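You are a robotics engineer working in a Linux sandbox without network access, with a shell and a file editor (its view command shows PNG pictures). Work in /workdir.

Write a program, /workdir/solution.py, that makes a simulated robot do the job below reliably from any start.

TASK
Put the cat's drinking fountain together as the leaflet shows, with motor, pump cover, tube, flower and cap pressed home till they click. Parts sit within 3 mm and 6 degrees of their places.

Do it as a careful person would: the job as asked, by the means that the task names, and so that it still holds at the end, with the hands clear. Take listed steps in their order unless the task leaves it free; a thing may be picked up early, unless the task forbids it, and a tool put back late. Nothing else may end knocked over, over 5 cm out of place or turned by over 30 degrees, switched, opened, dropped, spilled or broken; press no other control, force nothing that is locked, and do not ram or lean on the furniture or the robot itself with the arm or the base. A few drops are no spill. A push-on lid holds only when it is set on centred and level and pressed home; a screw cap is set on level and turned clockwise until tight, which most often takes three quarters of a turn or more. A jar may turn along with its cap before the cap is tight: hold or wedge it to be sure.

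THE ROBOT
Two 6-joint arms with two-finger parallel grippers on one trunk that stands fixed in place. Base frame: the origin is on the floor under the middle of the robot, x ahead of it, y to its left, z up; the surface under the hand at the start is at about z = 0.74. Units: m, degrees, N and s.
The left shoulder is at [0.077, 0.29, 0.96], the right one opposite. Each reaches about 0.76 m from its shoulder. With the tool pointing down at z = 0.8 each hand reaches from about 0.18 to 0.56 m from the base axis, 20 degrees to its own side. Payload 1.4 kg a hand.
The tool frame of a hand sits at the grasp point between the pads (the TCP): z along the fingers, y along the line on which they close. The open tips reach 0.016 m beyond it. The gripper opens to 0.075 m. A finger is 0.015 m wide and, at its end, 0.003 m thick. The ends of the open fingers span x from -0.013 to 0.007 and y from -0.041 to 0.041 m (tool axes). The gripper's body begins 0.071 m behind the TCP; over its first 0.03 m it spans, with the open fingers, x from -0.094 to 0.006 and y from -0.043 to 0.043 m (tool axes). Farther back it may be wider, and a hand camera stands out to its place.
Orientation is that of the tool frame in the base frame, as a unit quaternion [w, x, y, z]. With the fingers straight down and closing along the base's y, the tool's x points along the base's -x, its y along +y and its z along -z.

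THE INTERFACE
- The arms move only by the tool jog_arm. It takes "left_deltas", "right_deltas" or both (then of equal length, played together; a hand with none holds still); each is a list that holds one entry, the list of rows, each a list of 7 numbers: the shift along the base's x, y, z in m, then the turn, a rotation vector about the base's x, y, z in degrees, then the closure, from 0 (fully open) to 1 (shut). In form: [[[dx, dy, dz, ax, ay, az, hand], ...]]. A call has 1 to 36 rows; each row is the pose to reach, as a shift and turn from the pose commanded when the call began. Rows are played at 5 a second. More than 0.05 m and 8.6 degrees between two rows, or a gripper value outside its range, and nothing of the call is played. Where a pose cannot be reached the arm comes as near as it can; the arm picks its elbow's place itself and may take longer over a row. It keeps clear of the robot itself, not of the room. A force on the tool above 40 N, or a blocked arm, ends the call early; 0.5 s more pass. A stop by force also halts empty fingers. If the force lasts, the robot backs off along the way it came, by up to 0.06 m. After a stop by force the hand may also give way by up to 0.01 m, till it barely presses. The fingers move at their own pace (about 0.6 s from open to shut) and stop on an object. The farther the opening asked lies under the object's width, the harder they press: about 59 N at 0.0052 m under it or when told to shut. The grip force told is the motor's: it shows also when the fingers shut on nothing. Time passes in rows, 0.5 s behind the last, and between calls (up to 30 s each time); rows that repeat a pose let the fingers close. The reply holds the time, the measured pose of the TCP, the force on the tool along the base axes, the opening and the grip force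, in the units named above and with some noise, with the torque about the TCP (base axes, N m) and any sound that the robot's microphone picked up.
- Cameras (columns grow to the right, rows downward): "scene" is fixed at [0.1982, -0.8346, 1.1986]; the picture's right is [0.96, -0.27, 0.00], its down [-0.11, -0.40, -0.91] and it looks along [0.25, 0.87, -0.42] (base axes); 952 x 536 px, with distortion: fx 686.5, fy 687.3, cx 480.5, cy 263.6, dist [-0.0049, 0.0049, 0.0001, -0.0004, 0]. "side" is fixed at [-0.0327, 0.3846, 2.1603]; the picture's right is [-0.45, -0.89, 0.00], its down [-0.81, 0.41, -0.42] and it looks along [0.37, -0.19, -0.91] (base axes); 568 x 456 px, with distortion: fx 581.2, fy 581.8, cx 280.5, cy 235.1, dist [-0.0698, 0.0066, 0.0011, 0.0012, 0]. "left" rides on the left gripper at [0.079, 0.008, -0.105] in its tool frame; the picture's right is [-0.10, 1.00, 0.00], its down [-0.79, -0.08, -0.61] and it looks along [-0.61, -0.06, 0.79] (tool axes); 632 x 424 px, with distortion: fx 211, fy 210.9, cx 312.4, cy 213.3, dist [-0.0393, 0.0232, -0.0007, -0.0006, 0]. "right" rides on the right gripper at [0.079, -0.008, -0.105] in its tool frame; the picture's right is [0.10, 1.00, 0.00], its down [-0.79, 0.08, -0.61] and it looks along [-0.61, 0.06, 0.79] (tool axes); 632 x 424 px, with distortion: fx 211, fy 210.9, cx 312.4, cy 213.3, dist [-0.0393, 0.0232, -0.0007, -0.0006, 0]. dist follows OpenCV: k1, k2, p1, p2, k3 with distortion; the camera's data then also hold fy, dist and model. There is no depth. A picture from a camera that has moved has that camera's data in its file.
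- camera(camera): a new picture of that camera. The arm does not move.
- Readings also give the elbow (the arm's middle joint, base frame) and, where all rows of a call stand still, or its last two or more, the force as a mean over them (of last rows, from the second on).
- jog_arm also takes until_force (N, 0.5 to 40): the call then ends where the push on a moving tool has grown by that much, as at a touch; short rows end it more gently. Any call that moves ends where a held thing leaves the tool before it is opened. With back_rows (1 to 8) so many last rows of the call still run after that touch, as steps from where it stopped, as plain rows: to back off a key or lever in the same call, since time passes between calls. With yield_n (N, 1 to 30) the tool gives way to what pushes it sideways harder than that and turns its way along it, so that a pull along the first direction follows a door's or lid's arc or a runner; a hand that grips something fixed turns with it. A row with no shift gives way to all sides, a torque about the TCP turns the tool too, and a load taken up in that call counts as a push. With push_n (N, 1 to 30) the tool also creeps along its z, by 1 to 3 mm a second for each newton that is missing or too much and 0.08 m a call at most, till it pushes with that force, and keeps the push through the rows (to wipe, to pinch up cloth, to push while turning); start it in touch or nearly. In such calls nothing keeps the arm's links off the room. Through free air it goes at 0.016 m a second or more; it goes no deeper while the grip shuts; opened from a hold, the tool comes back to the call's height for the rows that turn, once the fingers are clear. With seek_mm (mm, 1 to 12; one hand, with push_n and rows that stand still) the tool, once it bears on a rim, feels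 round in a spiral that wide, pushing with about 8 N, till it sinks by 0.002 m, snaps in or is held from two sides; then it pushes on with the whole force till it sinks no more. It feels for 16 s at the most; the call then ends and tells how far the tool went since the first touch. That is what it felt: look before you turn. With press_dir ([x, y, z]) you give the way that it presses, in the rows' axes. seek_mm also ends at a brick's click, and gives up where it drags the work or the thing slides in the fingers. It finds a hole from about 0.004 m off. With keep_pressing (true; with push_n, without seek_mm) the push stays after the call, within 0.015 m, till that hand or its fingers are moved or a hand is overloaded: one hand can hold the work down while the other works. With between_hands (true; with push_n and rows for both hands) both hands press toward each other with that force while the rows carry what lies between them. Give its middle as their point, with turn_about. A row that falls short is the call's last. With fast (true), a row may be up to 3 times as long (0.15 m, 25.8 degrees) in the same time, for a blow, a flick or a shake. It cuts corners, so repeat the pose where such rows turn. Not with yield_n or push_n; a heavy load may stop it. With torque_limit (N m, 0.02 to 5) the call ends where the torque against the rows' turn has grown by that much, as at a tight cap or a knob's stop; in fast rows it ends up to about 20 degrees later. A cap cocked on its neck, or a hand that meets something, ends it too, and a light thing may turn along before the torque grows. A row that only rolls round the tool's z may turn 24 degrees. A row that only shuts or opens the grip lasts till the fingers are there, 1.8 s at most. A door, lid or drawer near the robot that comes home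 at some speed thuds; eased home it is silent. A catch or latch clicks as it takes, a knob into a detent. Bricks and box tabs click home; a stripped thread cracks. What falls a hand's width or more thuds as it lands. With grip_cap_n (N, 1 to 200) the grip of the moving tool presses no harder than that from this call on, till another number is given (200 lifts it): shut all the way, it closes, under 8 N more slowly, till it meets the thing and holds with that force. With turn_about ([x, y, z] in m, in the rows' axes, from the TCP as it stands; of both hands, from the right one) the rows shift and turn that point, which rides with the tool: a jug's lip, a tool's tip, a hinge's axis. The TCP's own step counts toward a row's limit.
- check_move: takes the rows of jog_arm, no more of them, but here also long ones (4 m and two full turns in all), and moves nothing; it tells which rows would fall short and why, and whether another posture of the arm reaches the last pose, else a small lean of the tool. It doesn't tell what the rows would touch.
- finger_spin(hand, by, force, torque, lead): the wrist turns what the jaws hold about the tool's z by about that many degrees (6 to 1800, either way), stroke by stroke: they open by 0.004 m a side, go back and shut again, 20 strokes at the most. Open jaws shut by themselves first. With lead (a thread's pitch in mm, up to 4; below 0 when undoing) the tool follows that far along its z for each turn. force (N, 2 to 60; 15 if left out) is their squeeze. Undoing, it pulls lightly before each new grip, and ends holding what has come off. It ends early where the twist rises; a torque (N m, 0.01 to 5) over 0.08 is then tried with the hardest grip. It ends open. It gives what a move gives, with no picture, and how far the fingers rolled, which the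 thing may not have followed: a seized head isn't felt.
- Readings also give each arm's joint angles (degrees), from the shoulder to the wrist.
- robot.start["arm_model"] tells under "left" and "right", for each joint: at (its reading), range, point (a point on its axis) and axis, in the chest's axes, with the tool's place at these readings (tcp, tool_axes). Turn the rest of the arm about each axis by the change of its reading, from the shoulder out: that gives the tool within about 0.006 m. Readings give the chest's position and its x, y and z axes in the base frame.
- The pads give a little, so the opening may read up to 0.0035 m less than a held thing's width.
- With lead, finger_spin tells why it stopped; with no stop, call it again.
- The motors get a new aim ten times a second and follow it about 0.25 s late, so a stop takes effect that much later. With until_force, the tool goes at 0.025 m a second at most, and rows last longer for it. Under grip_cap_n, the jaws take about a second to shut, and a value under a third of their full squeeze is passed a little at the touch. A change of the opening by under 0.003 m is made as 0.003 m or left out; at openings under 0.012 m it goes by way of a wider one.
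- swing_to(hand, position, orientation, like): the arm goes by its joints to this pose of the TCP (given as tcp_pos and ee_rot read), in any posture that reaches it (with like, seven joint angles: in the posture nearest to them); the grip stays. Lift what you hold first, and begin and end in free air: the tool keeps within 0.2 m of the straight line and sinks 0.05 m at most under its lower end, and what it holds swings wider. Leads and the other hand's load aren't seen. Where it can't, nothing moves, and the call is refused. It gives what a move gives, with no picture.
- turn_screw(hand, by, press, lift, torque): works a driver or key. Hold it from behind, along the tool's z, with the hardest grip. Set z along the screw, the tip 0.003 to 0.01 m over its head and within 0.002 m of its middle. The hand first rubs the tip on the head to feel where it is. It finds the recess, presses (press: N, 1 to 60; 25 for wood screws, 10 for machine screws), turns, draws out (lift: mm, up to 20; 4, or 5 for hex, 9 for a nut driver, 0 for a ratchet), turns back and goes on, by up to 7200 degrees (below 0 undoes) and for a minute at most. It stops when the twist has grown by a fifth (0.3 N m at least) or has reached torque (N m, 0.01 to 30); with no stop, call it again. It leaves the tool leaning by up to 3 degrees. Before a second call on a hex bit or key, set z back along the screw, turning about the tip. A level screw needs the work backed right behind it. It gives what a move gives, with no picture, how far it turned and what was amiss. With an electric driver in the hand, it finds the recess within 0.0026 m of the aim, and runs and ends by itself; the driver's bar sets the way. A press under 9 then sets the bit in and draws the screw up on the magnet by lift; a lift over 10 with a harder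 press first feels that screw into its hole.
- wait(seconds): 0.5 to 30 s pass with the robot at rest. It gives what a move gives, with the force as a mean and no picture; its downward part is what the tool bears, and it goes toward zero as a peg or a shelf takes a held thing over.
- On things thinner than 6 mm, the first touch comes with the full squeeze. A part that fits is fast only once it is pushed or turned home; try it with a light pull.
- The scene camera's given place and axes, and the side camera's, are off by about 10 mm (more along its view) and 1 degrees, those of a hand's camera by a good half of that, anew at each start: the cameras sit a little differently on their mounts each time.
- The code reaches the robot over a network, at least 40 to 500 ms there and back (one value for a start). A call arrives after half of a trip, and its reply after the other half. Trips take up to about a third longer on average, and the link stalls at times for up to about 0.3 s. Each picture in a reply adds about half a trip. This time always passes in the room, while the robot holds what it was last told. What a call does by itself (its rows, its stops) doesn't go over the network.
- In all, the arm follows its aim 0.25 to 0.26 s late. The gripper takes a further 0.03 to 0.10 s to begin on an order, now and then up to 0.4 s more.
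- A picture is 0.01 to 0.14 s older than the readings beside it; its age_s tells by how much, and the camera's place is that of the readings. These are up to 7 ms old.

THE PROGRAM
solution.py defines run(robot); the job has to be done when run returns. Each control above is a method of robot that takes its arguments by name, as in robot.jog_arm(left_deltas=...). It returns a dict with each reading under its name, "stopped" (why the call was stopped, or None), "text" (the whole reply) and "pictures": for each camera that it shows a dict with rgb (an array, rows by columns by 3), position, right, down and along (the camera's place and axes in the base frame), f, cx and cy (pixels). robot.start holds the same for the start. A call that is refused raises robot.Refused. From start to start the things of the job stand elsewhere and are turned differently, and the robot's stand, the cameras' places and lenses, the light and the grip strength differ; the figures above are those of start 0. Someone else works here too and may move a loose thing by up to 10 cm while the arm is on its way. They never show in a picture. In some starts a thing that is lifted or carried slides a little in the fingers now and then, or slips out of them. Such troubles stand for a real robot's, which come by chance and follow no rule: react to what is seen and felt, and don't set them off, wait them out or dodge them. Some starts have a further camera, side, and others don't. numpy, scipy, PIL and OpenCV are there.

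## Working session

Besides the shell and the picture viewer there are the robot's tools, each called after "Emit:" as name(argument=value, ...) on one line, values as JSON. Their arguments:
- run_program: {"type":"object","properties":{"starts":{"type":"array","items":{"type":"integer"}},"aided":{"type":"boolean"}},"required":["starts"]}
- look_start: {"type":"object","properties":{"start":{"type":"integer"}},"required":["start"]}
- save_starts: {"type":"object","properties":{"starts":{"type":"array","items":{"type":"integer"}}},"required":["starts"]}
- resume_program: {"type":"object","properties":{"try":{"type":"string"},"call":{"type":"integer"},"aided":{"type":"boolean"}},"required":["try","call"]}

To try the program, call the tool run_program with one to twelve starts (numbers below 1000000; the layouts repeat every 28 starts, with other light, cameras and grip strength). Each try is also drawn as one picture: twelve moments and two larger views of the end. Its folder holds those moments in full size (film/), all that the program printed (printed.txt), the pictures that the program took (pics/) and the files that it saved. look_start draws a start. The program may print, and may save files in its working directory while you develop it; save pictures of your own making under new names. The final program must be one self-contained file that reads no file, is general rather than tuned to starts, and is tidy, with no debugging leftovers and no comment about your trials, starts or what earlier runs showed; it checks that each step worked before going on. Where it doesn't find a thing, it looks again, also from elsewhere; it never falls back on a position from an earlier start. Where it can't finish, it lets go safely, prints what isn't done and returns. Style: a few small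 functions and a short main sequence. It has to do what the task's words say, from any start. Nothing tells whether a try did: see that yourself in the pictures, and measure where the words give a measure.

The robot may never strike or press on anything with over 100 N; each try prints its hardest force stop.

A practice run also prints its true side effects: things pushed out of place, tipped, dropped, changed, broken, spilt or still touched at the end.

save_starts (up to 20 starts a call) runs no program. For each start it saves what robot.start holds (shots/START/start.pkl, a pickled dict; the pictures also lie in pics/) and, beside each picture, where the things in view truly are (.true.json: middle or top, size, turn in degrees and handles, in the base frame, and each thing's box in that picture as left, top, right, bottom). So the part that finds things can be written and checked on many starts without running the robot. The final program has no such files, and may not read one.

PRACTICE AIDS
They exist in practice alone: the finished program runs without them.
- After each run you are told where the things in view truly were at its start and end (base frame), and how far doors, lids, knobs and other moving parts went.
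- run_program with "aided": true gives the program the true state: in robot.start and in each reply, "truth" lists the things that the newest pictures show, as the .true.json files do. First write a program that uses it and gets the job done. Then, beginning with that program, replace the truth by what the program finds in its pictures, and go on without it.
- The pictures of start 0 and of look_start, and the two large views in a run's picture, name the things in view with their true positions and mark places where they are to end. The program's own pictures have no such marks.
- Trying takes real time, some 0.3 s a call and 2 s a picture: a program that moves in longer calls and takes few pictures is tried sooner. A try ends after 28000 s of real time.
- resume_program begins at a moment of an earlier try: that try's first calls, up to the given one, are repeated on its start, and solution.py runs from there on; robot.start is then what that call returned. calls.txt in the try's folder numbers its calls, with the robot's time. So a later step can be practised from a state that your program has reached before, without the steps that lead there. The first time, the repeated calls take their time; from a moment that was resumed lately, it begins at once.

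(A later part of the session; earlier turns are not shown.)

```bash
cd /workdir; cat src/c_view.py src/d_find.py
```

```text
# ---------------------------------------------------------------- pictures

# The two edges of a finger that its camera sees against the room (tool axes, y from the pad).
FINGER_OUTER = np.array([(5.6, 2.4, 15.8), (5.7, 5.4, -.3), (5.8, 7.4, -11.6), (5.9, 12.9, -25.1),
                         (5.9, 18.7, -38.8), (5.9, 22.3, -47.7)])
FINGER_INNER = np.array([(6, .3, 16), (-5, 0, 15.7), (-13.2, .1, 7.1), (-18.5, .1, .8), (-31.3, 1, -13),
                         (-41.1, 1.6, -24)])
FINGER_ROOT = np.array([(7, 0, -68), (7, 23, -53), (7, 23, -68), (-94, 0, -68), (-94, 8, -68)])
PALM = np.array([(x, y, z) for x in (8, -90) for y in (-50, 50) for z in (-64, -110)])
TONES = np.float32([(1 / 3, .82, .47), (1 / 3, 0, -.94), (1 / 3, -.82, .47)])     # to brightness and two hues


def both_fingers(points, opening):
    points = points + [0, opening / 2, 0]
    return [points, points * [1, -1, 1]]


@dataclass(eq=False)
class Fingers:
    pose: np.ndarray
    opening: float

    def edges(self, eye):
        pieces = []
        for line, outward in ((FINGER_OUTER, 1), (FINGER_INNER, -1)):
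            for points, sign in zip(both_fingers(line, self.opening), (outward, -outward)):
                along = np.diff(points, axis=0)
                pieces += [(points[:-1] + share * along, unit(along), 0 * along + [0, sign, 0], 0 * along + LIGHTER)
                           for share in (.1, .3, .5, .7, .9)]
        return map(np.concatenate, zip(*pieces))


def sample(image, pixels, how=cv2.INTER_LINEAR):
    """An image's values at pixels (an array of rows of them)."""
    pixels = np.clip(pixels, -9, 9999).astype(np.float32)
    if not pixels.size:
        return np.zeros(pixels.shape[:2] + image.shape[2:], image.dtype)
    return cv2.remap(image, pixels, None, how, borderMode=cv2.BORDER_REPLICATE)


def contrast(before, after, side):
    """How strong the edges between two samples are; nothing where they change the wrong way."""
    change = after - before
    return np.sqrt(np.einsum('...i,...i', change, change)) * (np.einsum('...i,...i', change, np.float32(side)) >= 0)


def outline_mask(shape, pixel_sets):
    mask = np.zeros(shape[:2], np.uint8)
    for pixels in pixel_sets:
        cv2.fillConvexPoly(mask, cv2.convexHull(np.round(np.clip(pixels, -9999, 9999)).astype(np.int32)), 1)
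    return mask


class View:
    """A hand camera's picture, with the best guess of where the tool truly was."""

    def __init__(self, picture, tool, mount, opening=None):
        self.tool, self.mount = tool, mount
        self.focal = np.array([picture['f'], picture.get('fy', picture['f'])])
        self.centre = np.array([picture['cx'], picture['cy']])
        self.lens = np.array(picture.get('dist', [0] * 5), float)
        self.rgb = np.asarray(picture['rgb'], np.float32)
        self.smooth = cv2.GaussianBlur(self.rgb @ TONES / self.rgb.mean(), (0, 0), .6)
        covers = [] if opening is None else both_fingers(np.r_[FINGER_OUTER, FINGER_INNER, FINGER_ROOT], opening) + [PALM]
        mask = outline_mask(self.rgb.shape, [self.project(apply(tool, points)) for points in covers])
        mask[[0, -1]] = mask[:, [0, -1]] = 1
        self.clear = 1 - cv2.dilate(mask, np.ones((5, 5), np.uint8))

    @property
    def eye(self):
        return apply(self.tool, self.mount[:3, 3])

    def project(self, points):
        points = apply(inv(self.tool @ self.mount), points)
        depth = np.maximum(points[..., 2], .3 * np.hypot(points[..., 0], points[..., 1]) + 1e-6)
        x, y = points[..., 0] / depth, points[..., 1] / depth
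        k1, k2, p1, p2, k3 = self.lens
        r = x * x + y * y
        stretch = 1 + r * (k1 + r * (k2 + r * k3))
        bent = [x * stretch + 2 * p1 * x * y + p2 * (r + 2 * x * x), y * stretch + 2 * p2 * x * y + p1 * (r + 2 * y * y)]
        return np.stack(bent, -1) * self.focal + self.centre

    def shows(self, points):
        return sample(self.clear, self.project(points)[None], cv2.INTER_NEAREST)[0] > 0

    def find_edges(self, pixels, normals, side, reach):
        """How far along their normals the picture's edges lie from the pixels, and how sure each is."""
        steps = np.arange(-reach - 1, reach + 1.1, .5)
        lines = pixels[:, None] + normals[:, None] * steps[:, None]
        beside = (normals[:, ::-1] * [1, -1])[:, None]
        profile = sum(sample(self.smooth, lines + k * beside, cv2.INTER_CUBIC) for k in (-1, 0, 1)) / 3
        strength = contrast(profile[:, :-2], profile[:, 2:], side[:, None])
        low, middle, high, steps = strength[:, :-2], strength[:, 1:-1], strength[:, 2:], steps[2:-2]
        score = (middle >= np.maximum(low, high)) * np.minimum(middle, .15) * np.exp(-(steps / reach) ** 2)
        best = np.arange(len(pixels)), score.argmax(1)
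        low, middle, high = low[best], middle[best], high[best]
        offset = steps[best[1]] + np.clip(.25 * (low - high) / np.minimum(low - 2 * middle + high, -1e-9), -.25, .25)
        return offset, np.clip((middle - .012) / .05, 0, 1) * (score[best] > 0)


# ---------------------------------------------------------------- fitting outlines to a picture

# Things that move as one: the frame of their freedom, and how far they may be off in it (mm, degrees).
Body = namedtuple('Body', 'things frame doubt')
Edges = namedtuple('Edges', 'points normals side weight')
Match = namedtuple('Match', 'count share')


def visible_edges(view, thing, scene):
    points, along, outward, side = thing.edges(apply(inv(thing.pose), view.eye))
    keep = view.shows(apply(thing.pose, points))
    keep[keep] = ~hidden(apply(thing.pose, points[keep]), view.eye, scene, thing)
    at, ahead, outside = view.project(apply(thing.pose, np.array([points, points + .1 * along, points + .1 * outward])))
    normals = unit(ahead - at)[:, ::-1] * [1, -1]
    normals *= np.where(((outside - at) * normals).sum(1) < 0, -1, 1)[:, None]
    return Edges(points[keep], normals[keep], side[keep], np.minimum(6 * norm(ahead - at, axis=1), 1.5)[keep])


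def gather(edges, things):
    """The edges of several things as one set, in the base frame."""
    placed = [edges[thing]._replace(points=apply(thing.pose, edges[thing].points)) for thing in things]
    return Edges(*map(np.concatenate, zip(*placed)))


def best_shift(view, edges, frame, doubt):
    """The shift in a frame, within two and a half times the doubt, that lays the edges best on the picture's."""
    points, normals, side, _ = (values[::len(edges.points) // 160 + 1] for values in edges)
    if len(points) < 8 or max(doubt) < 1.5:
        return np.zeros(3)
    spacing = max(1.2 if min(doubt) < 1.5 else 2.0, max(doubt) / 16)
    counts = [int(2.5 * value / spacing) * (value >= 1.5) for value in doubt]
    shifts = spacing * np.stack(np.meshgrid(*[np.arange(-n, n + 1) for n in counts]), -1).reshape(-1, 3)
    pixels = view.project(points + (shifts @ frame[:3, :3].T)[:, None])
    across, along = (np.minimum(contrast(sample(view.smooth, pixels - 1.5 * way), sample(view.smooth, pixels + 1.5 * way), sign), .3)
                     for way, sign in ((normals, side), (normals[:, ::-1] * [1, -1], EITHER)))
    score = (across - .7 * along).mean(1) - .001 * ((shifts / np.maximum(doubt, 1.5)) ** 2).sum(1)
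    return shifts[score.argmax()]


def fit(view, bodies, scene, tool_doubt=(0,) * 6, search=True):
    """Moves the bodies and the view's tool till the outlines lie on the picture's edges.

    Tells for each thing how many of its edge points should show, and which share of them does.
    """
    things = list(dict.fromkeys(thing for body in bodies for thing in body.things))
    bodies = [Body(things, view.tool, tool_doubt)] + bodies
    doubt = np.maximum([body.doubt for body in bodies], 1e-3)
    moved = np.zeros(doubt.shape)

    def move(index, step):
        moved[index] += step
        frame = bodies[index].frame
        motion = frame @ twist(step) @ inv(frame)
        if index == 0:
            view.tool = inv(motion) @ view.tool
        else:
            for thing in bodies[index].things:
                thing.pose = motion @ thing.pose

    edges = {thing: visible_edges(view, thing, scene) for thing in things}
    if search:
        for index, body in enumerate(bodies):
            move(index, np.r_[best_shift(view, gather(edges, body.things), body.frame, doubt[index, :3]), 0, 0, 0])
        edges = {thing: visible_edges(view, thing, scene) for thing in things}
    owner = np.repeat(np.arange(len(things)), [len(edges[thing].side) for thing in things])
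    if len(owner) == 0:
        return dict.fromkeys(things, Match(0, 0))
    members = [np.isin(owner, [things.index(thing) for thing in body.things])[:, None] for body in bodies]
    for reach in (4, 3, 2, 1.5, 1.5):
        points, normals, side, worth = gather(edges, things)
        pixels = view.project(points)
        offset, sure = view.find_edges(pixels, normals, side, reach)
        slope = ((view.project(points + .01 * np.eye(3)[:, None]) - pixels) * normals).sum(-1).T / .01
        effect = np.hstack([member * np.c_[slope @ body.frame[:3, :3],
                                           np.radians(np.cross(points - body.frame[:3, 3], slope) @ body.frame[:3, :3])]
                            for member, body in zip(members, bodies)])
        steps, firmness = np.zeros(doubt.size), doubt.ravel() ** -2
        for _ in range(3):
            weight = worth * sure / (1 + ((offset - effect @ steps) * 3 / reach) ** 2)
            steps = np.linalg.solve(effect.T * weight @ effect + np.diag(firmness),
                                    effect.T @ (weight * offset) - firmness * moved.ravel())
        for index, step in enumerate(steps.reshape(-1, 6)):
            move(index, step)
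    met = sure * (abs(offset) < .8)
    return {thing: Match((owner == k).sum(), met[owner == k].sum() / max(1, (owner == k).sum()))
            for k, thing in enumerate(things)}


def true_mount(picture, tool, opening):
    """Where a camera sits on its gripper, from where it shows the fingers."""
    camera = shift(*1000 * np.array(picture['position']))
    camera[:3, :3] = Rotation.from_matrix(np.transpose([picture[key] for key in ('right', 'down', 'along')])).as_matrix()
    view, fingers = View(picture, tool, inv(tool) @ camera), Fingers(tool, opening)
    match = fit(view, [Body([fingers], camera, (5.5, 5.5, 5.5, .5, .5, .5))], [])[fingers]
    return inv(fingers.pose) @ camera, match.share


# ---------------------------------------------------------------- finding parts by colour

# Warmth, tint and brightness (logarithms, against the table's wood): from, to.
COLOURS = {
    'wood': ((-.1, .09), (-.035, .035), (-.8, .4)),
    'teal': ((-.7, -.36), (-.18, -.02), (-.9, .5)),
    'blue': ((-1.1, -.46), (.07, .3), (-1.3, .2)),
    'red': ((-.02, .6), (.2, .8), (-1.6, 0)),
    'yellow': ((.1, .8), (-.7, -.18), (-.6, .7)),
    'green': ((-.4, .03), (-.7, -.09), (-1.1, .3)),
    'beige': ((-.23, -.12), (-.03, .02), (-.1, .6)),
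    'white': ((-.42, -.22), (0, .09), (.05, 1)),
    'grey': ((-.44, -.27), (.02, .1), (-.42, .22)),
    'pale': ((-.42, -.2), (0, .09), (-.5, 1)),
    'black': ((-.46, -.15), (-.01, .11), (-1.8, -.45))}
CELL = 4.0
GRID = np.stack(np.meshgrid(np.arange(120, 930, CELL), np.arange(-780, 780, CELL), [TABLE], indexing='ij'), -1)[:, :, 0]

Sighting = namedtuple('Sighting', 'thing view quality')


def shades(view):
    """The picture in warmth, tint and brightness against the table's wood."""
    red, green, blue = np.log(cv2.GaussianBlur(view.rgb, (0, 0), .7) + 8).transpose(2, 0, 1)
    image = np.dstack([(red - blue) / 2, (red + blue) / 2 - green, green])
    points = GRID[::3, 45:-45:3].reshape(-1, 3)
    values = sample(image, view.project(points)[None])[0]
    wood = view.shows(points) & (values[:, 0] > .26) & (values[:, 2] > 3.9)
    return image - np.median(values[wood], 0) if wood.any() else image


def likeness(image, colour):
    excess = [np.maximum(low - channel, channel - high) / soft
              for channel, (low, high), soft in zip(cv2.split(image), COLOURS[colour], (.05, .03, .2))]
    return np.clip(1 - np.maximum.reduce(excess), 0, 1)


def plan_view(view, image, level):
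    """The image laid out over the grid at a level, and where it is seen well."""
    points = (GRID + [0, 0, level - TABLE]).astype(np.float32)
    near = norm(points - view.eye, axis=-1) < 580
    pixels = np.zeros(near.shape + (2,), np.float32)
    pixels[near] = view.project(points[near])
    return sample(image, pixels), sample(view.clear, pixels, cv2.INTER_NEAREST)


def bare_wood(view, image):
    values, seen = plan_view(view, image, TABLE)
    return likeness(values, 'wood') * seen


def stencils(kind, pose, level):
    """Averaging masks for a level cut through a resting part: its face, a band round that, the table round it."""
    count = int((1.42 * kind.radius + kind.height / 2 + 12) / CELL)
    steps = CELL * np.arange(-count, count + 1)
    points = apply(inv(pose), np.stack(np.meshgrid(steps, steps, [level], indexing='ij'), -1)[:, :, 0])
    face = kind.solids[0]
    away = outside(face, points)
    hole = (spread(face, points) < face.inner) & (pose[2, 2] > .6) & (not face.square)
    return [np.float32(mask / mask.sum()) for mask in ((away < 0) & ~hole, (away >= 0) & (away < 4), (away > 4) & (away < 12))]


def candidates(view, image, wood, kind, lying):
    """Poses where the picture has a patch of the part's colour, shape and size on the wood, best first."""
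    face, rest = kind.solids[0], resting(kind, lying)
    level = Thing(kind, rest).middle[2] if lying else TABLE + face.high - (6 if kind is ROTOR else 1.5)
    values, seen = plan_view(view, image, level)
    colour, green = (likeness(values, name) * seen for name in (face.colour, 'green'))
    if kind is BASIN:
        colour *= likeness(plan_view(view, image, TABLE + 2)[0], face.colour)
    poses = turn('z', np.arange(0, 180, 12) if lying else np.arange(0, 90, 7.5) if kind.square else [0]) @ rest
    masks = [stencils(kind, pose, level) for pose in poses]
    scores = np.array([cv2.filter2D(colour, -1, inside - around, borderType=cv2.BORDER_CONSTANT)
                       for inside, _, around in masks])
    best, found = scores.max(0), []
    for i, j in np.argwhere((best > .25) & (best == cv2.dilate(best, np.ones((9, 9))))):
        k = scores[:, i, j].argmax()
        _, band, around = masks[k]
        score = best[i, j] * min(1, (cv2.getRectSubPix(wood, around.shape, (float(j), float(i))) * around).sum() / .4)
        if kind is FILTER:
            score *= min(1, (cv2.getRectSubPix(green, band.shape, (float(j), float(i))) * band).sum() / .25)
        if score > .25:
            found.append((shift(*GRID[i, j, :2]) @ poses[k], score))
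    return sorted(found, key=lambda entry: -entry[1])[:1 + len(kind.seats)]


def on_table(thing, doubt, lift=.2, tilt=.1, spin=4):
    """A thing's freedom where it rests on the table."""
    return Body([thing], shift(*thing.middle), (doubt, doubt, lift, tilt, tilt, spin))


def sightings(view, sought):
    """All places where the picture may show the sought parts (kind, lying), each fitted and rated."""
    image, found = shades(view), []
    wood = bare_wood(view, image)
    for kind, lying in sought:
        for pose, score in candidates(view, image, wood, kind, lying):
            middle = Thing(kind, pose).middle
            for angle in (0, 180) if lying else kind.turns:
                thing = Thing(kind, shift(*middle) @ turn('z', angle) @ shift(*-middle) @ pose)
                body = on_table(thing, 6 if kind.square or lying else 3, 5, 2, 8)
                match = fit(view, [body], [thing], search=False)[thing]
                if match.count > 15:
                    found.append(Sighting(thing, view, score * match.share ** 2))
    return found
```

```bash
cd /workdir; cat src/e_arm.py src/f_survey.py src/g_clear.py src/h_world.py
```

```text
# ---------------------------------------------------------------- the arms

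UPPER_ARM, FOREARM, ELBOW_BEND, WRIST, HAND = 264.0, 252.2, 13.77, 74.0, (44.0, 0.0, 166.3)
JOINT_RANGES = np.array([(-145, 170), (-85, 115), (ELBOW_BEND + 8, 172), (-85, 85), (5, 175), (-115, 115)])
WIDEST = 75.0
PAD = 11.0      # how far beyond the TCP the fingers take a part
# How far an arm's readings may be off: each joint's (degrees), then the place of its base (mm).
ARM_DOUBT = np.array([.5, .6, 1.5, 2, 1.5, 2.5, 12, 4, 5])


def pose_in(reply, hand):
    pose = shift(*1000 * np.array(reply[hand + '_tcp_pos']))
    pose[:3, :3] = Rotation.from_quat(np.roll(reply[hand + '_ee_rot'], -1)).as_matrix()
    return pose


class Arm:
    """One arm. Its poses are true ones: what the pictures show of its readings' error is allowed for."""

    def __init__(self, robot, hand):
        self.robot, self.hand, self.side = robot, hand, 1 if hand == 'left' else -1
        self.base = np.array([60.0, 300 * self.side, 960])
        self.reply, self.opening, self.post = robot.start, WIDEST, None
        self.error, self.error_spread = np.zeros(9), np.diag(ARM_DOUBT ** 2)
        self.mount, self.mount_share = None, -1
        self.lag = np.zeros(3)              # how far the tool has fallen behind its commands since it last moved freely
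        self.clicks = 0                     # how many parts were heard to click home, less those that popped out again
        self.held = self.grip = None        # the thing in its fingers, and that thing's pose in the tool's frame

    def joints(self, poses):
        wrist = apply(poses, -np.array([HAND]))[..., 0, :] - self.base
        swing = angle_of(wrist[..., 1], wrist[..., 0])
        rest = turn('z', -swing) @ poses
        pitch = angle_of(rest[..., 0, 2], rest[..., 2, 2]) % 360
        rest = turn('y', -pitch) @ rest
        out = norm(wrist[..., :2], axis=-1) - 20 - WRIST * np.sin(np.radians(pitch))
        up = wrist[..., 2] - WRIST * np.cos(np.radians(pitch))
        bend = np.arccos(np.clip((out ** 2 + up ** 2 - UPPER_ARM ** 2 - FOREARM ** 2) / (2 * UPPER_ARM * FOREARM), -1, 1))
        shoulder = angle_of(out, up) - angle_of(FOREARM * np.sin(bend), UPPER_ARM + FOREARM * np.cos(bend))
        elbow = np.degrees(bend) + ELBOW_BEND
        return np.stack([-self.side * swing, shoulder, elbow, pitch - shoulder - elbow,
                         90 - self.side * angle_of(-rest[..., 1, 2], rest[..., 2, 2]),
                         -self.side * angle_of(-rest[..., 0, 1], rest[..., 0, 0])], -1)

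    def tool_at(self, joints):
        swing, shoulder, elbow, pitch, sway, roll = np.moveaxis(joints, -1, 0)
        return (shift(*self.base) @ turn('z', -self.side * swing) @ shift(x=20) @ turn('y', shoulder) @ shift(z=UPPER_ARM)
                @ turn('y', elbow - ELBOW_BEND) @ shift(z=FOREARM) @ turn('y', pitch + ELBOW_BEND) @ shift(z=WRIST)
                @ turn('x', self.side * (90 - sway)) @ turn('z', -self.side * roll) @ shift(*HAND))

    def truly(self, reading, error=None):
        return self.pose_for(self.joints(reading), error)

    def pose_for(self, joints, error=None):
        """The tool's true pose at these joint readings."""
        error = self.error if error is None else error
        return shifted(self.tool_at(joints + error[:6]), error[6:])

    def joints_for(self, poses):
        """The joint readings at which the tool truly has these poses."""
        return self.joints(shifted(poses, -self.error[6:])) - self.error[:6]

    def leeway(self, poses):
        """How many degrees the joints stay from their limits, and the elbow from being straight."""
        joints = self.joints_for(poses)
        joints[..., 2] += min(0, self.error[2])
        return np.minimum(joints - JOINT_RANGES[:, 0], JOINT_RANGES[:, 1] - joints).min(-1)

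    def distance(self, points):
        return norm((points - self.base - self.error[6:])[..., :2], axis=-1)

    def within_reach(self, poses):
        """The poses, drawn in where they are too far out, and with no joint past its end."""
        inward = unit((self.base - poses[..., :3, 3]) * [1, 1, 0])
        options = self.joints_for(np.array([shifted(poses, by * inward) for by in range(0, 120, 3)]))
        bent = options[..., 2:3] + min(0, self.error[2]) > JOINT_RANGES[2, 0]
        return self.pose_for(np.clip(np.take_along_axis(options, bent.argmax(0)[None], 0)[0], *JOINT_RANGES.T))

    def error_effect(self, reading):
        """How each of the nine errors shifts and turns the tool."""
        tool = self.truly(reading)
        return np.transpose([step_between(tool, self.truly(reading, self.error + .01 * way)) / .01 for way in np.eye(9)])

    def doubt(self, reading):
        """How far the tool may be from where it is taken to be, along and about its own axes."""
        effect = np.kron(np.eye(2), reading[:3, :3].T) @ self.error_effect(reading)
        return np.sqrt(np.diag(effect @ self.error_spread @ effect.T)) + np.repeat([1.3, .2], 3)

    def learn(self, reading, seen):
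        """Takes in that a picture showed the tool at one pose while it read another."""
        effect = self.error_effect(reading)
        self.error_spread += np.diag([.03] * 3 + [.08] * 3 + [.7] * 3) ** 2
        noise = np.diag([1, 1, 1, .3, .3, .3]) ** 2
        gain = self.error_spread @ effect.T @ inv(effect @ self.error_spread @ effect.T + noise)
        self.error = self.error + gain @ step_between(self.truly(reading), seen)
        self.error[6:] += step_between(self.truly(reading), seen)[:3]
        self.error_spread -= gain @ effect @ self.error_spread

    @property
    def reading(self):
        return pose_in(self.reply, self.hand)

    @property
    def tool(self):
        return self.truly(self.reading)

    @property
    def width(self):
        return 1000 * self.reply[self.hand + '_width']

    @property
    def push(self):
        """With how many newtons the tool presses down."""
        return self.reply.get(self.hand + '_mean force', self.reply[self.hand + '_ft_force'])[2]

    @property
    def holds(self):
        return self.held is not None and self.width > 3

    def listen(self, reply):
        heard = ' '.join(re.findall('heard:.*', reply['text']))
        self.clicks += len(re.findall('snap|click', heard)) - heard.count('pop')
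        return reply

    def view(self):
        picture = self.listen(self.robot.camera(camera=self.hand))['pictures'][self.hand]
        if self.mount_share < .9 and self.opening == WIDEST:
            self.mount, self.mount_share = max((self.mount, self.mount_share), true_mount(picture, self.reading, self.width),
                                               key=lambda entry: entry[1])
        view = View(picture, self.tool, self.mount, self.width)
        view.arm, view.reading = self, self.reading
        return view

    def move(self, poses, pace=30.0, rest=2, **options):
        """Moves through the poses with at most pace mm a row, and rests there."""
        rows = [self.reading]
        for pose in poses:
            start, step = rows[-1], step_between(rows[-1], self.tool_at(self.joints_for(pose)))
            count = int(max(norm(step[:3]) / pace, norm(step[3:]) / 7)) + 1
            rows += [stepped(start, step * k / count) for k in range(1, count + 1)]
        rows += rows[-1:] * rest
        for first in range(0, len(rows) - 1, 36):
            deltas = [[*(step_between(rows[first], row) / [1000, 1000, 1000, 1, 1, 1]).tolist(), 1 - self.opening / WIDEST]
                      for row in rows[first + 1:first + 37]]
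            self.reply = self.listen(self.robot.jog_arm(**{self.hand + '_deltas': [deltas]}, **options))
            if self.reply['stopped']:
                self.lag = np.zeros(3)
                raise Trouble(f'the {self.hand} arm was stopped')
        self.lag = self.lag + (rows[-1] - self.reading)[:3, 3]

    def nudge(self, step, pace=10.0):
        self.move([stepped(self.tool, np.r_[step, 0, 0, 0][:6])], pace)

    def rise(self, by):
        self.move([self.within_reach(raised(self.tool, by))], 8)

    def off(self, pose):
        """How far the tool is from a pose; height and turns count less."""
        return norm(step_between(self.tool, pose) * [1, 1, .4, .4, .4, .4])

    def steer(self, pose, within=1.5):
        """Goes to a pose in free air, and makes up for how far the soft joints fall short."""
        for _ in range(5):
            if self.off(pose) < within:
                return
            self.nudge(step_between(self.tool, pose) * [1, 1, 1, .8, .8, .8])
            if self.push > 14 or norm(self.lag[:2]) > 11:
                raise Trouble(f'the {self.hand} hand met something')
        if self.off(pose) > within + 3:
            raise Trouble(f'the {self.hand} hand does not get there')

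    def set_fingers(self, opening, **options):
        self.opening = float(np.clip(opening, 0, WIDEST))
        self.move([], rest=6, **options)

# ---------------------------------------------------------------- surveying the table

def spot_of(sighting, error):
    """Where a sighted thing's middle lies in the plane, if the arm's readings have this error."""
    thing, view = sighting.thing, sighting.view
    tool = view.arm.truly(view.reading, error)
    eye, middle = apply(tool @ inv(view.tool), np.array([view.eye, thing.middle]))
    height = Thing(thing.kind, resting(thing.kind, thing.lying)).middle[2]
    return (eye + (middle - eye) * (height - eye[2]) / (middle[2] - eye[2]))[:2]


def agree(one, other, within):
    axis = 2 if one.lying else 0
    turned_alike = one.pose[:3, axis] @ other.pose[:3, axis] > .9 or not (one.lying or one.kind is BASIN)
    return one.kind is other.kind and one.lying == other.lying and turned_alike and norm(one.middle - other.middle) < within


def choose(found, wanted, within=14, taken=(), least=.1):
    """The wanted kinds' most likely things, each as its best sightings from the different views."""
    groups = []
    for seed in found:
        alike = sorted((other for other in found if agree(seed.thing, other.thing, within)), key=lambda other: other.quality)
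        groups.append(sorted({other.view: other for other in alike}.values(), key=lambda other: -other.quality))
    wanted, taken, chosen = list(wanted), list(taken), []
    for group in sorted(groups, key=lambda group: -sum(sighting.quality ** 2 for sighting in group)):
        thing = group[0].thing
        free = all(norm((thing.middle - other.middle)[:2]) > .9 * (thing.kind.radius + other.kind.radius) for other in taken)
        if thing.kind in wanted and free and sum(sighting.quality ** 2 for sighting in group) > least:
            wanted.remove(thing.kind)
            taken.append(thing)
            chosen.append(group)
    return chosen


def calibrate(arms, views):
    """Finds the arms' errors roughly, as those that put each part in one place from all views."""
    marks = (SLEEVE, FLOAT, CARTRIDGE, CAP, FLOWER, MOTOR, COVER, HOLDER, DISH)
    found = [sighting for view in views for sighting in sightings(view, [(kind, False) for kind in marks])]
    groups = choose([sighting for sighting in found if sighting.quality > .3], marks, within=70)

    def misfit(values):
        errors = dict(zip(arms, values.reshape(2, 9) * ARM_DOUBT))
        spots = [np.array([spot_of(sighting, errors[sighting.view.arm]) for sighting in group]) for group in groups]
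        drift = [step_between(view.reading, view.arm.truly(view.reading, errors[view.arm]))[:3] for view in views]
        return np.concatenate([(spot - spot.mean(0)).ravel() / 2.5 for spot in spots] + [values, np.ravel(drift) / 12])

    values = least_squares(misfit, np.zeros(18), loss='soft_l1', max_nfev=12).x
    for arm, error in zip(arms, values.reshape(2, 9) * ARM_DOUBT):
        arm.error, arm.error_spread = error, np.diag(ARM_DOUBT / 3) ** 2


def settled(sighting):
    """The pose of a sighted thing, put exactly to rest on the table."""
    thing = sighting.thing
    axis = thing.pose[:3, 2 if thing.lying else 0]
    spot = spot_of(sighting, sighting.view.arm.error)
    return shift(*spot) @ turn('z', angle_of(axis[1], axis[0])) @ resting(thing.kind, thing.lying)


# ---------------------------------------------------------------- keeping clear

FINE = CELL / 2
BENCH = 172, 430, 892      # how far forward, sideways and up the robot keeps its hands off its own stand
FINGER_BACK = np.r_[FINGER_INNER, [(-60, 2, -34), (-80, 2, -46), (-96, 2, -54)]]


def along_line(corners, spacing):
    corners = np.array(corners, float)
    return np.concatenate([np.linspace(a, b, int(norm(b - a) / spacing) + 1, endpoint=False)
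                           for a, b in zip(corners, corners[1:])] + [corners[-1:]])


def lattice(xs, ys, zs):
    return np.stack(np.meshgrid(xs, ys, zs), -1).reshape(-1, 3)


@cache
def hand_points(opening):
    """Points all over the gripper, its camera and the camera's line of sight (tool axes)."""
    finger = np.concatenate([along_line(line, 9) for line in (FINGER_OUTER, FINGER_BACK, FINGER_BACK + [0, 4, 0],
                                                              [(6, 0, 10), (6, 0, -66)])])
    palm = lattice(np.linspace(-94, 6, 7), np.linspace(-43, 43, 6), [-70])
    wrist = np.r_[lattice([-78, -10], [-30, 30], [-110, -160, -200, -240]), lattice([-140, -110], [-35, 0, 35], [-135, -195])]
    camera = unit(lattice([-1, 0, 1], [-1, 0, 1], [0, 1])) * [22, 30, 22] + [88, 0, -120]
    lines = [along_line([(-10, 0, -113), (70, 0, -113)], 12), along_line([(16, 0, -35), (79, 0, -105)], 9)]
    return np.concatenate(both_fingers(finger, opening) + [palm, wrist, camera] + lines)


@cache
def skin_points(kind, spacing):
    """Points all over a part's outside."""
    pieces = []
    for solid in kind.solids:
        across, up = (np.linspace(low, high, int((high - low) / spacing) + 2)
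                      for low, high in ((-solid.outer, solid.outer), (solid.low, solid.high)))
        points = lattice(across, across, up)
        out = spread(solid._replace(x=0, y=0), points)
        points[:, :2] *= (np.clip(out, solid.inner, solid.outer) / (out + 1e-9))[:, None]
        skin = (out > solid.outer - spacing) | (out >= solid.inner - spacing) & np.isin(points[:, 2], up[[0, -1]])
        pieces.append(points[skin] + [solid.x, solid.y, 0])
    return np.concatenate(pieces)


def cells_of(points):
    index = np.floor((points[..., :2] - GRID[0, 0, :2]) / FINE + 1).astype(int)
    return np.clip(index[..., 0], 0, 2 * len(GRID) - 1), np.clip(index[..., 1], 0, 2 * len(GRID[0]) - 1)


def disc(radius):
    return cv2.getStructuringElement(cv2.MORPH_ELLIPSE, (2 * round(radius / FINE) + 1,) * 2)


def height_map(things):
    heights = np.zeros((2 * len(GRID), 2 * len(GRID[0])), np.float32)
    for thing in things:
        points = apply(thing.pose, skin_points(thing.kind, 1.4))
        np.maximum.at(heights, cells_of(points), np.float32(points[:, 2] - TABLE))
    return heights


def table_map(views, things):
    """Where the table is: the bare wood that the views show, and the things that stand on it."""
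    wood = np.max([bare_wood(view, shades(view)) for view in views], 0)
    wood = np.kron(cv2.blur(wood, (3, 3)), np.ones((2, 2))) > .6
    table = cv2.morphologyEx(np.uint8(wood | (cv2.dilate(height_map(things), disc(8)) > 0)), cv2.MORPH_CLOSE, disc(22))
    patches, _ = ndimage.label(ndimage.binary_fill_holes(cv2.morphologyEx(table, cv2.MORPH_OPEN, disc(14))))
    return patches == np.bincount(patches[patches > 0], minlength=2).argmax()


def room_map(table):
    """The heights of what may stand round the table: all behind and beside it is taken for a wall."""
    before = np.cumsum(table[::-1], 0)[::-1] > 0
    return np.float32(np.clip(8 * (FINE * ndimage.distance_transform_edt(~before) - 6), 0, 600))


def over_bench(points, margin):
    """How far points have to rise to be clear of the robot's stand."""
    near = (points[..., 0] < BENCH[0] + margin) & (abs(points[..., 1]) < BENCH[1] + margin)
    return near * (BENCH[2] + margin - points[..., 2])


class Ground:
    """The heights over the table of what a hand has to keep clear of."""

    def __init__(self, things, room):
        heights, self.room = height_map(things), room
        self.grown = cache(lambda margin: cv2.dilate(heights, disc(margin)))

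    def crowding(self, points):
        """A cost for each set of points: the higher, the nearer they come to something."""
        cells, above = cells_of(points), points[..., 2] - TABLE
        limits = ((self.grown(2), 1, 25), (self.grown(6), 2, 1), (self.grown(12), 3, .3), (self.room, -9, 2))
        cost = sum(weight * np.sqrt((heights[cells] + spare > above).sum(-1)) for heights, spare, weight in limits)
        return np.where(over_bench(points, 0).max(-1) > 0, np.inf, cost)

    def lift(self, points):
        """How far each set of points has to rise to pass well over everything."""
        needed = np.maximum(self.grown(24)[cells_of(points)] + 20, 55)
        return np.maximum(needed + TABLE - points[..., 2], over_bench(points, 5)).max(-1).clip(0)


# ---------------------------------------------------------------- what is known of the workplace

def overall(matches):
    count = sum(match.count for match in matches.values())
    return Match(count, sum(match.count * match.share for match in matches.values()) / max(count, 1))


class Workplace:
    """The arms, the table and the parts on it, kept up to date with each picture."""

    def __init__(self, robot):
        self.arms = [Arm(robot, 'left'), Arm(robot, 'right')]
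        self.fountain = []          # the basin, then the parts that sit in it
        self.loose = []
        self.lost = []              # things that are not where they were
        self.seen = []              # the things that the last picture showed where they are taken to be
        self.site = np.zeros(3)     # where the basin was last found to stand well
        self.table = height_map([]) > 0
        self.room = height_map([])

    @property
    def things(self):
        return self.fountain + self.loose

    @property
    def basin(self):
        return self.fountain[0]

    @property
    def clicks_due(self):
        return sum(bool(thing.kind.clicks) for thing in self.fountain) - sum(arm.clicks for arm in self.arms)

    def other(self, arm):
        return self.arms[arm is self.arms[0]]

    def ground(self, without=None):
        return Ground([thing for thing in self.things if thing is not without], self.room)

    def look(self, arm):
        view = arm.view()
        if arm.held:
            if arm.width < arm.held.kind.width - 6:
                raise Trouble(f'the {arm.held.kind.name} has slipped')
            self.match_held(view)
        if arm.held and self.other(arm).post == 'watching':
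            self.watch(arm)
        else:
            self.match(view)
        if arm.held:
            arm.held.pose = arm.tool @ arm.grip
        return view

    def match_held(self, view):
        """Finds how the held part lies in the fingers. A small part's distance from the camera hardly shows."""
        arm, thing = view.arm, view.arm.held
        frame, closing = view.tool @ shift(z=PAD), view.tool[:3, 1]
        axis = unit(np.cross(np.cross(closing, (view.tool @ arm.grip)[:3, 2]), closing))
        frame[:3, :3] = np.c_[np.cross(closing, axis), closing, axis]
        best = -1, None
        for doubt in ((1 if thing.kind.square else .04, .5, 1.4, .7, 2, 2), (4, 1, 4, 2, 8, 6)):
            thing.pose = view.tool @ arm.grip
            share = fit(view, [Body([thing], frame, doubt)], self.things)[thing].share
            if share > best[0] + .2:
                best = share, thing.pose
            if share > .7:
                break
        arm.held_share, thing.pose = best
        arm.grip = inv(view.tool) @ thing.pose

    def watch(self, arm):
        """Finds a held part from the other hand, for it hides the fountain from its own."""
        thing, view = arm.held, self.other(arm).view()
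        self.match(view)
        if fit(view, [on_table(thing, 4, 4, 1, 1.5)], self.things)[thing].share > .45:
            arm.learn(arm.reading, thing.pose @ inv(arm.grip))

    def match(self, view):
        """Finds where the tool is among the things, and looks for those that are not in their places."""
        held = [arm.held for arm in self.arms]
        groups = [self.fountain] + [[thing] for thing in self.loose if thing not in held and norm(thing.middle - view.eye) < 450]
        tool, poses, doubt = view.tool, [thing.pose for thing in self.things], view.arm.doubt(view.reading)
        groups, missed, self.seen = [group for group in groups if group], [], []
        while groups:
            matches = fit(view, [on_table(group[0], 2.5, spin=1.5)._replace(things=group) for group in groups], self.things, doubt)
            matches = [overall({thing: matches[thing] for thing in group}) for group in groups]
            self.shares = {group[0]: match for group, match in zip(groups, matches)}
            poor = [count > 0 and share < .45 for count, share in matches]
            if not any(poor):
                self.seen = [thing for group, match in zip(groups, matches) if match.count >= 12 for thing in group]
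                view.arm.learn(view.reading, view.tool)
                break
            missed += [group for group, match, bad in zip(groups, matches, poor) if bad and match.count >= 20]
            groups = [group for group, bad in zip(groups, poor) if not bad]
            view.tool = tool
            for thing, pose in zip(self.things, poses):
                thing.pose = pose
        for group in missed:
            if self.follow(view, group):
                self.seen += group
            else:
                group[0].misses += 1
                if group[0].misses > 3:
                    self.lose(group[0])
        for thing in self.seen:
            thing.misses = 0

    def follow(self, view, group):
        """Looks for a thing that may have been moved: a large one by its outline, a small one by its colour."""
        thing, poses = group[0], [member.pose for member in group]
        if thing.kind.square:
            for doubt in (10, 44):
                match = overall(fit(view, [on_table(thing, doubt, spin=3)._replace(things=group)], self.things))
                if match.count > 150 and match.share > .6:
                    return True
                for member, pose in zip(group, poses):
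                    member.pose = pose
            return False
        found = [sighting for sighting in sightings(view, [(thing.kind, thing.lying)])
                 if sighting.quality > .45 and norm(sighting.thing.middle - thing.middle) < 130]
        for best, *_ in choose(found, [thing.kind], taken=[other for other in self.things if other is not thing]):
            thing.pose = settled(best)
        return thing.pose is not poses[0]

    def lose(self, thing):
        """Takes it that a thing is not where it was."""
        thing.misses = 4
        self.loose = [other for other in self.loose if other is not thing]
        self.lost = [other for other in self.lost if other is not thing] + [thing]

    def missing(self):
        kinds = [BASIN] + STEPS
        for thing in self.things:
            kinds.remove(thing.kind)
        return kinds

    def complete(self):
        return not self.missing() and self.basin.misses < 4

    def take_in(self, found, least=.1):
        """Adds the missing things that the sightings show."""
        for best, *_ in choose(found, self.missing(), taken=self.things, least=least):
            (self.fountain if best.thing.kind is BASIN else self.loose).append(Thing(best.thing.kind, settled(best)))
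```

```bash
cd /workdir; cat src/i_plan.py src/k_main.py
```

```text
# ---------------------------------------------------------------- planning

HOP = 3.0       # the cost of setting a part down on the way and gripping it anew
TAKE, LEAVE = 16, 10    # how much wider than a part the fingers open to take it, and to leave it in its seat


def grasp_at(height, lean):
    """The tool's pose in a part's frame when it has this lean and its fingertips are at this height."""
    tip = 5 * np.cos(np.radians(lean)) + 6 * abs(np.sin(np.radians(lean)))
    return shift(z=height + tip) @ pointing(0, lean) @ shift(z=-PAD)


def grasps_for(thing):
    kind = thing.kind
    leans = range(-120, 121, 5) if thing.lying else range(0 if kind.square else -50, 51, 5)
    return np.array([turn('z', spin) @ grasp_at(kind.grip, lean)
                     for lean in leans for spin in range(0, 90 if kind.square else 1, 15)])


def spins_for(kind):
    """The turns about its axis that leave a part as it is."""
    return turn('z', np.arange(0, 360, 90 if kind.square else 15))


def strain(arm, tools, ground, opening, rise, seat=False, most=25):
    """How awkward the tool's poses are to come down to from rise mm higher; endless where they cannot be had."""
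    cost = np.full(len(tools), np.inf)
    leeway = np.minimum(arm.leeway(tools), arm.leeway(raised(tools, rise)))
    fine = leeway > 0
    tools = tools[fine]
    lean, wrist = angle_of(-tools[:, 2, 0], -tools[:, 2, 2]), arm.joints_for(tools)[:, 4:] - [90, 0]
    cost[fine] = (ground.crowding(apply(np.float32(tools), np.float32(hand_points(min(opening, WIDEST)))))
                  + ((lean - 8) / (14 if seat else 45)) ** 2 + ((wrist / [60, 140]) ** 2).sum(1)
                  + 2 * np.maximum(1 - leeway[fine] / 25, 0) ** 2)
    return np.where(cost < most, cost, np.inf)


def strain_at(arm, kind, places, grasps, ground, seat=False, most=25):
    """The same for each place, each grasp of a part there and each spin, if the fingers point down and close level."""
    holds = spins_for(kind) @ grasps[:, None]
    upward = np.einsum('pi,gsij->jpgs', places[:, 2, :3], holds[..., :3, 1:3])
    place, grasp, spin = fine = np.nonzero((abs(upward[0]) < .15) & (upward[1] < -.55))
    opening, rise = (LEAVE, max(kind.mouth + 12, 85) - kind.home) if seat else (TAKE, 20)
    cost = np.full(upward.shape[1:], np.inf)
    tools = raised(places[place] @ holds[grasp, spin], kind.drop * seat)
    cost[fine] = strain(arm, tools, ground, kind.width + opening, rise, seat, most)
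    return cost


def free_places(work, thing, ground, barred=False):
    """Poses in which a part can rest on the table, clear of its edge and of all else."""
    kind = thing.kind
    free = (cv2.erode(np.uint8(work.table), disc(16)) > 0) & (ground.grown(12) == 0) & ~np.asarray(barred)
    spots = GRID[::7, ::7].reshape(-1, 3) * [1, 1, 0]
    spots = spots[free[cells_of(spots)] & (np.min([arm.distance(spots) for arm in work.arms], 0) < 580)]
    rests = list(turn('z', np.arange(0, 90 if kind.square else 1, 15)) @ resting(kind))
    if thing.lying:
        rests += list(turn('z', np.arange(0, 360, 30)) @ resting(kind, True))
    skin, found = skin_points(kind, 10), []
    for rest in rests:
        places = shifted(np.tile(rest, (len(spots), 1, 1)), spots)
        places = places[free[cells_of(apply(places, skin))].all(-1)]
        places = places[np.argsort(norm(places[:, :3, 3] - (work.basin.middle + thing.middle) / 2, axis=1))]
        found.append(places[:100 if kind.square else 200] if rest[2, 2] > .6 else places[:120:4])
    return np.concatenate(found)


def free_seats(work, kind):
    """The seats for a part that are still empty, in the basin's frame."""
    seats = [shift(x, y, kind.home) for x, y in kind.seats]
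    taken = [(inv(work.basin.pose) @ thing.pose)[:3, 3] for thing in work.fountain if thing.kind is kind]
    return np.array([seat for seat in seats if all(norm(seat[:3, 3] - spot) > 10 for spot in taken)])


Move = namedtuple('Move', 'arm grasp place is_seat')


def next_move(work, thing, barred=None):
    """The first move on the easiest way for a part to its seat, or else out of a barred area.

    The way may lead over places on the table where the part is gripped anew or by the other hand.
    """
    kind, ground, grasps = thing.kind, work.ground(thing), grasps_for(thing)

    def costs(places, seat=False):
        return np.stack([strain_at(arm, kind, places, grasps, ground, seat) for arm in work.arms], 1)

    here, tools = costs(thing.pose[None])[0], thing.pose @ spins_for(kind) @ grasps[:, None]
    for arm, tool in thing.failed:
        here[work.arms.index(arm)] += 4 * (np.einsum('gsij,ij->gs', tools[..., :3, :3], tool[:3, :3]) > 2.8)
    if barred is None:
        goals = free_seats(work, kind)
        at_goals = costs(work.basin.pose @ goals, True).min(-1)
    else:
        goals = free_places(work, thing, ground, barred)
        at_goals = costs(goals).min(-1)
        at_goals += at_goals.min((1, 2), keepdims=True, initial=np.inf)
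    onward = direct = at_goals.min(0, initial=np.inf)
    if (here.min(-1) + direct).min() >= here.min() + direct.min() + HOP:
        stops = free_places(work, thing, ground)
        at_stops = costs(stops).min(-1)
        for _ in range(2):
            via = at_stops + (at_stops + onward).min((1, 2), keepdims=True, initial=np.inf) + HOP
            onward = np.minimum(direct, via.min(0, initial=np.inf))
    total = here + onward[..., None]
    if np.isinf(total.min()):
        return None
    hand, grasp, spin = np.unravel_index(total.argmin(), total.shape)
    arrives = direct[hand, grasp] <= onward[hand, grasp]
    place = goals[at_goals[:, hand, grasp].argmin()] if arrives else stops[via[:, hand, grasp].argmin()]
    return Move(work.arms[hand], spins_for(kind)[spin] @ grasps[grasp], place, arrives and barred is None)


def spun_to_suit(work, arm, places, seat=False):
    """Which of the places suits the part as it lies in the fingers, and turned how."""
    kind = arm.held.kind
    cost = strain_at(arm, kind, places, inv(arm.grip)[None], work.ground(arm.held), seat, 120)[:, 0]
    if np.isinf(cost.min(initial=np.inf)):
        raise Trouble(f'the {kind.name} lies badly in the fingers')
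    place, spin = np.unravel_index(cost.argmin(), cost.shape)
    return places[place] @ spins_for(kind)[spin]


def swept(basin, by):
    """The part of the table that the basin passes over when it is shifted, with a margin."""
    corners = apply(basin.pose, lattice([-94, 94], [-94, 94], [0]))
    return outline_mask(height_map([]).shape, [np.c_[cells_of(np.r_[corners, corners + by])[::-1]]]) > 0


def in_the_way(work, area):
    return [thing for thing in work.loose if area[cells_of(apply(thing.pose, skin_points(thing.kind, 10)))].any()]


def hindrance(work, basin):
    """How much a fountain in this place is in the way of taking the farthest parts."""
    ground = Ground([basin, Thing(TUBE, raised(basin.pose, TUBE.home))], work.room)
    far = [thing for thing in work.loose if min(arm.distance(thing.middle) for arm in work.arms) > 530 and not thing.lying]
    return sum(min(10, *(strain_at(arm, thing.kind, thing.pose[None], grasps_for(thing), ground).min() for arm in work.arms))
               for thing in far)


def basin_shift(work):
    """The shift of the basin that brings it well within reach and disturbs the fewest parts."""
    def effort(by):
        left, right = (arm.distance(work.basin.middle + by) for arm in work.arms)
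        reach = (.12 * max(min(left, right) - 510, 0) + np.interp(left, (510, 545, 590), (0, 1.5, 7))
                 + np.interp(right, (530, 570, 610), (0, 1.5, 6)))
        if not by.any():
            return reach
        if not work.table[cells_of(apply(shifted(work.basin.pose, by), lattice([-88, 88], [-88, 88], [0])))].all():
            return np.inf
        return reach + 1.5 + norm(by) / 70 + sum(1 + 5 * thing.kind.square for thing in in_the_way(work, swept(work.basin, by)))

    shifts = lattice(np.arange(-150, 1, 10.0), np.arange(-120, 121, 20.0), [0])
    options = sorted(((effort(by), by) for by in shifts), key=lambda option: option[0])[:60]
    return min(options, key=lambda option: option[0] + hindrance(work, Thing(BASIN, shifted(work.basin.pose, option[1]))))[1]


def wall_grasp(work, by):
    """The arm and the grasp of the basin's wall with which it is best shifted."""
    grasps = np.array([turn('z', wall) @ shift(along, side * 77.6) @ grasp_at(BASIN.grip, lean) for wall in range(0, 360, 90)
                       for side in (-1, 1) for along in range(-45, 46, 15) for lean in range(0, 41, 5)])
    tools, ground = work.basin.pose @ grasps, work.ground(work.basin)
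    cost = np.array([strain(arm, tools, ground, 30, 35) + strain(arm, shifted(tools, by), ground, 30, 35) for arm in work.arms])
    if np.isinf(cost.min()):
        raise Trouble('the basin is out of reach')
    hand, grasp = np.unravel_index(cost.argmin(), cost.shape)
    return work.arms[hand], grasps[grasp]


def pressing_grasp(work, thing):
    """The arm and the tool's pose, in a seated part's frame, with which fingertips best press on it."""
    grasps = np.array([grasp_at(thing.kind.clicks[0] + 6, lean) for lean in range(0, 46, 5)])
    cost = np.array([strain_at(arm, thing.kind, thing.pose[None], grasps, work.ground(thing), True)[0] for arm in work.arms])
    if np.isinf(cost.min()):
        raise Trouble(f'the {thing.kind.name} is out of reach')
    hand, grasp, spin = np.unravel_index(cost.argmin(), cost.shape)
    return work.arms[hand], spins_for(thing.kind)[spin] @ grasps[grasp]


# ---------------------------------------------------------------- the job

def carry(work, thing, barred=None):
    """Makes the next move with a part on its way to its seat, or out of a barred area."""
    move = next_move(work, thing, barred)
    if move is None:
        work.lose(thing)
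        raise Trouble(f'the {thing.kind.name} is out of reach')
    try:
        pick(work, move.arm, thing, move.grasp)
    except Moved:
        raise
    except Trouble:
        thing.failed += ((move.arm, thing.pose @ move.grasp),)
        raise
    if move.is_seat:
        insert(work, move.arm, move.place)
    else:
        put_down(work, move.arm, move.place[None])


def slide_basin(work, by):
    arm, grasp = wall_grasp(work, by)
    close_in(work, arm, work.basin, grasp, 30)
    arm.set_fingers(0, grip_cap_n=40)
    start = arm.tool
    for _ in range(2):
        arm.nudge((by - (arm.tool - start)[:3, 3]) * [1, 1, 0], 8)
    arm.nudge(-.6 * arm.lag * [1, 1, 0])
    work.basin.pose = shifted(work.basin.pose, (arm.tool - start)[:3, 3] * [1, 1, 0])
    arm.set_fingers(24)
    arm.rise(35)
    work.look(arm)
    expect(work, work.basin)


def set_basin(work):
    """Slides the basin to where the hands reach well into it, moving parts aside first."""
    by = basin_shift(work)
    if by.any():
        area = swept(work.basin, by)
        for _ in range(12):
            if things := in_the_way(work, area):
                carry(work, things[0], cv2.dilate(np.uint8(area), disc(14)) > 0)
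        slide_basin(work, by)
    work.site = work.basin.middle


def advance(work, step):
    """Does the next thing that is needed for a step of the leaflet."""
    kind = STEPS[step]
    search(work)
    things = [thing for thing in work.loose if thing.kind is kind]
    if BASIN in work.missing():
        raise Trouble('the basin is nowhere to be seen')
    if norm(work.basin.middle - work.site) > 30 and step <= STEPS.index(HOLDER):
        set_basin(work)
    elif len(work.fountain) > step + 1:
        press_on(work)
    elif things:
        carry(work, things[0])
    else:
        raise Trouble(f'the {kind.name} is nowhere to be seen')


def free_hands(work):
    for arm in work.arms:
        if arm.held:
            let_go(work, arm)


def fit_part(work, step):
    """Tries till a step's part sits in the fountain and all has clicked. Tells whether it does."""
    for _ in range(14):
        try:
            free_hands(work)
            advance(work, step)
        except Trouble as trouble:
            print('Trying again:', trouble)
        if len(work.fountain) > step + 1 and work.clicks_due <= 0:
            return True
    return False


def run(robot):
    work, done = Workplace(robot), 0
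    survey(work)
    while done < len(STEPS) and fit_part(work, done):
        done += 1
    with suppress(Trouble):
        free_hands(work)
        for arm in work.arms:
            park(work, arm)
    print('Not fitted: ' + ', '.join(kind.name for kind in STEPS[done:]) if STEPS[done:] else 'The fountain is put together.')
```

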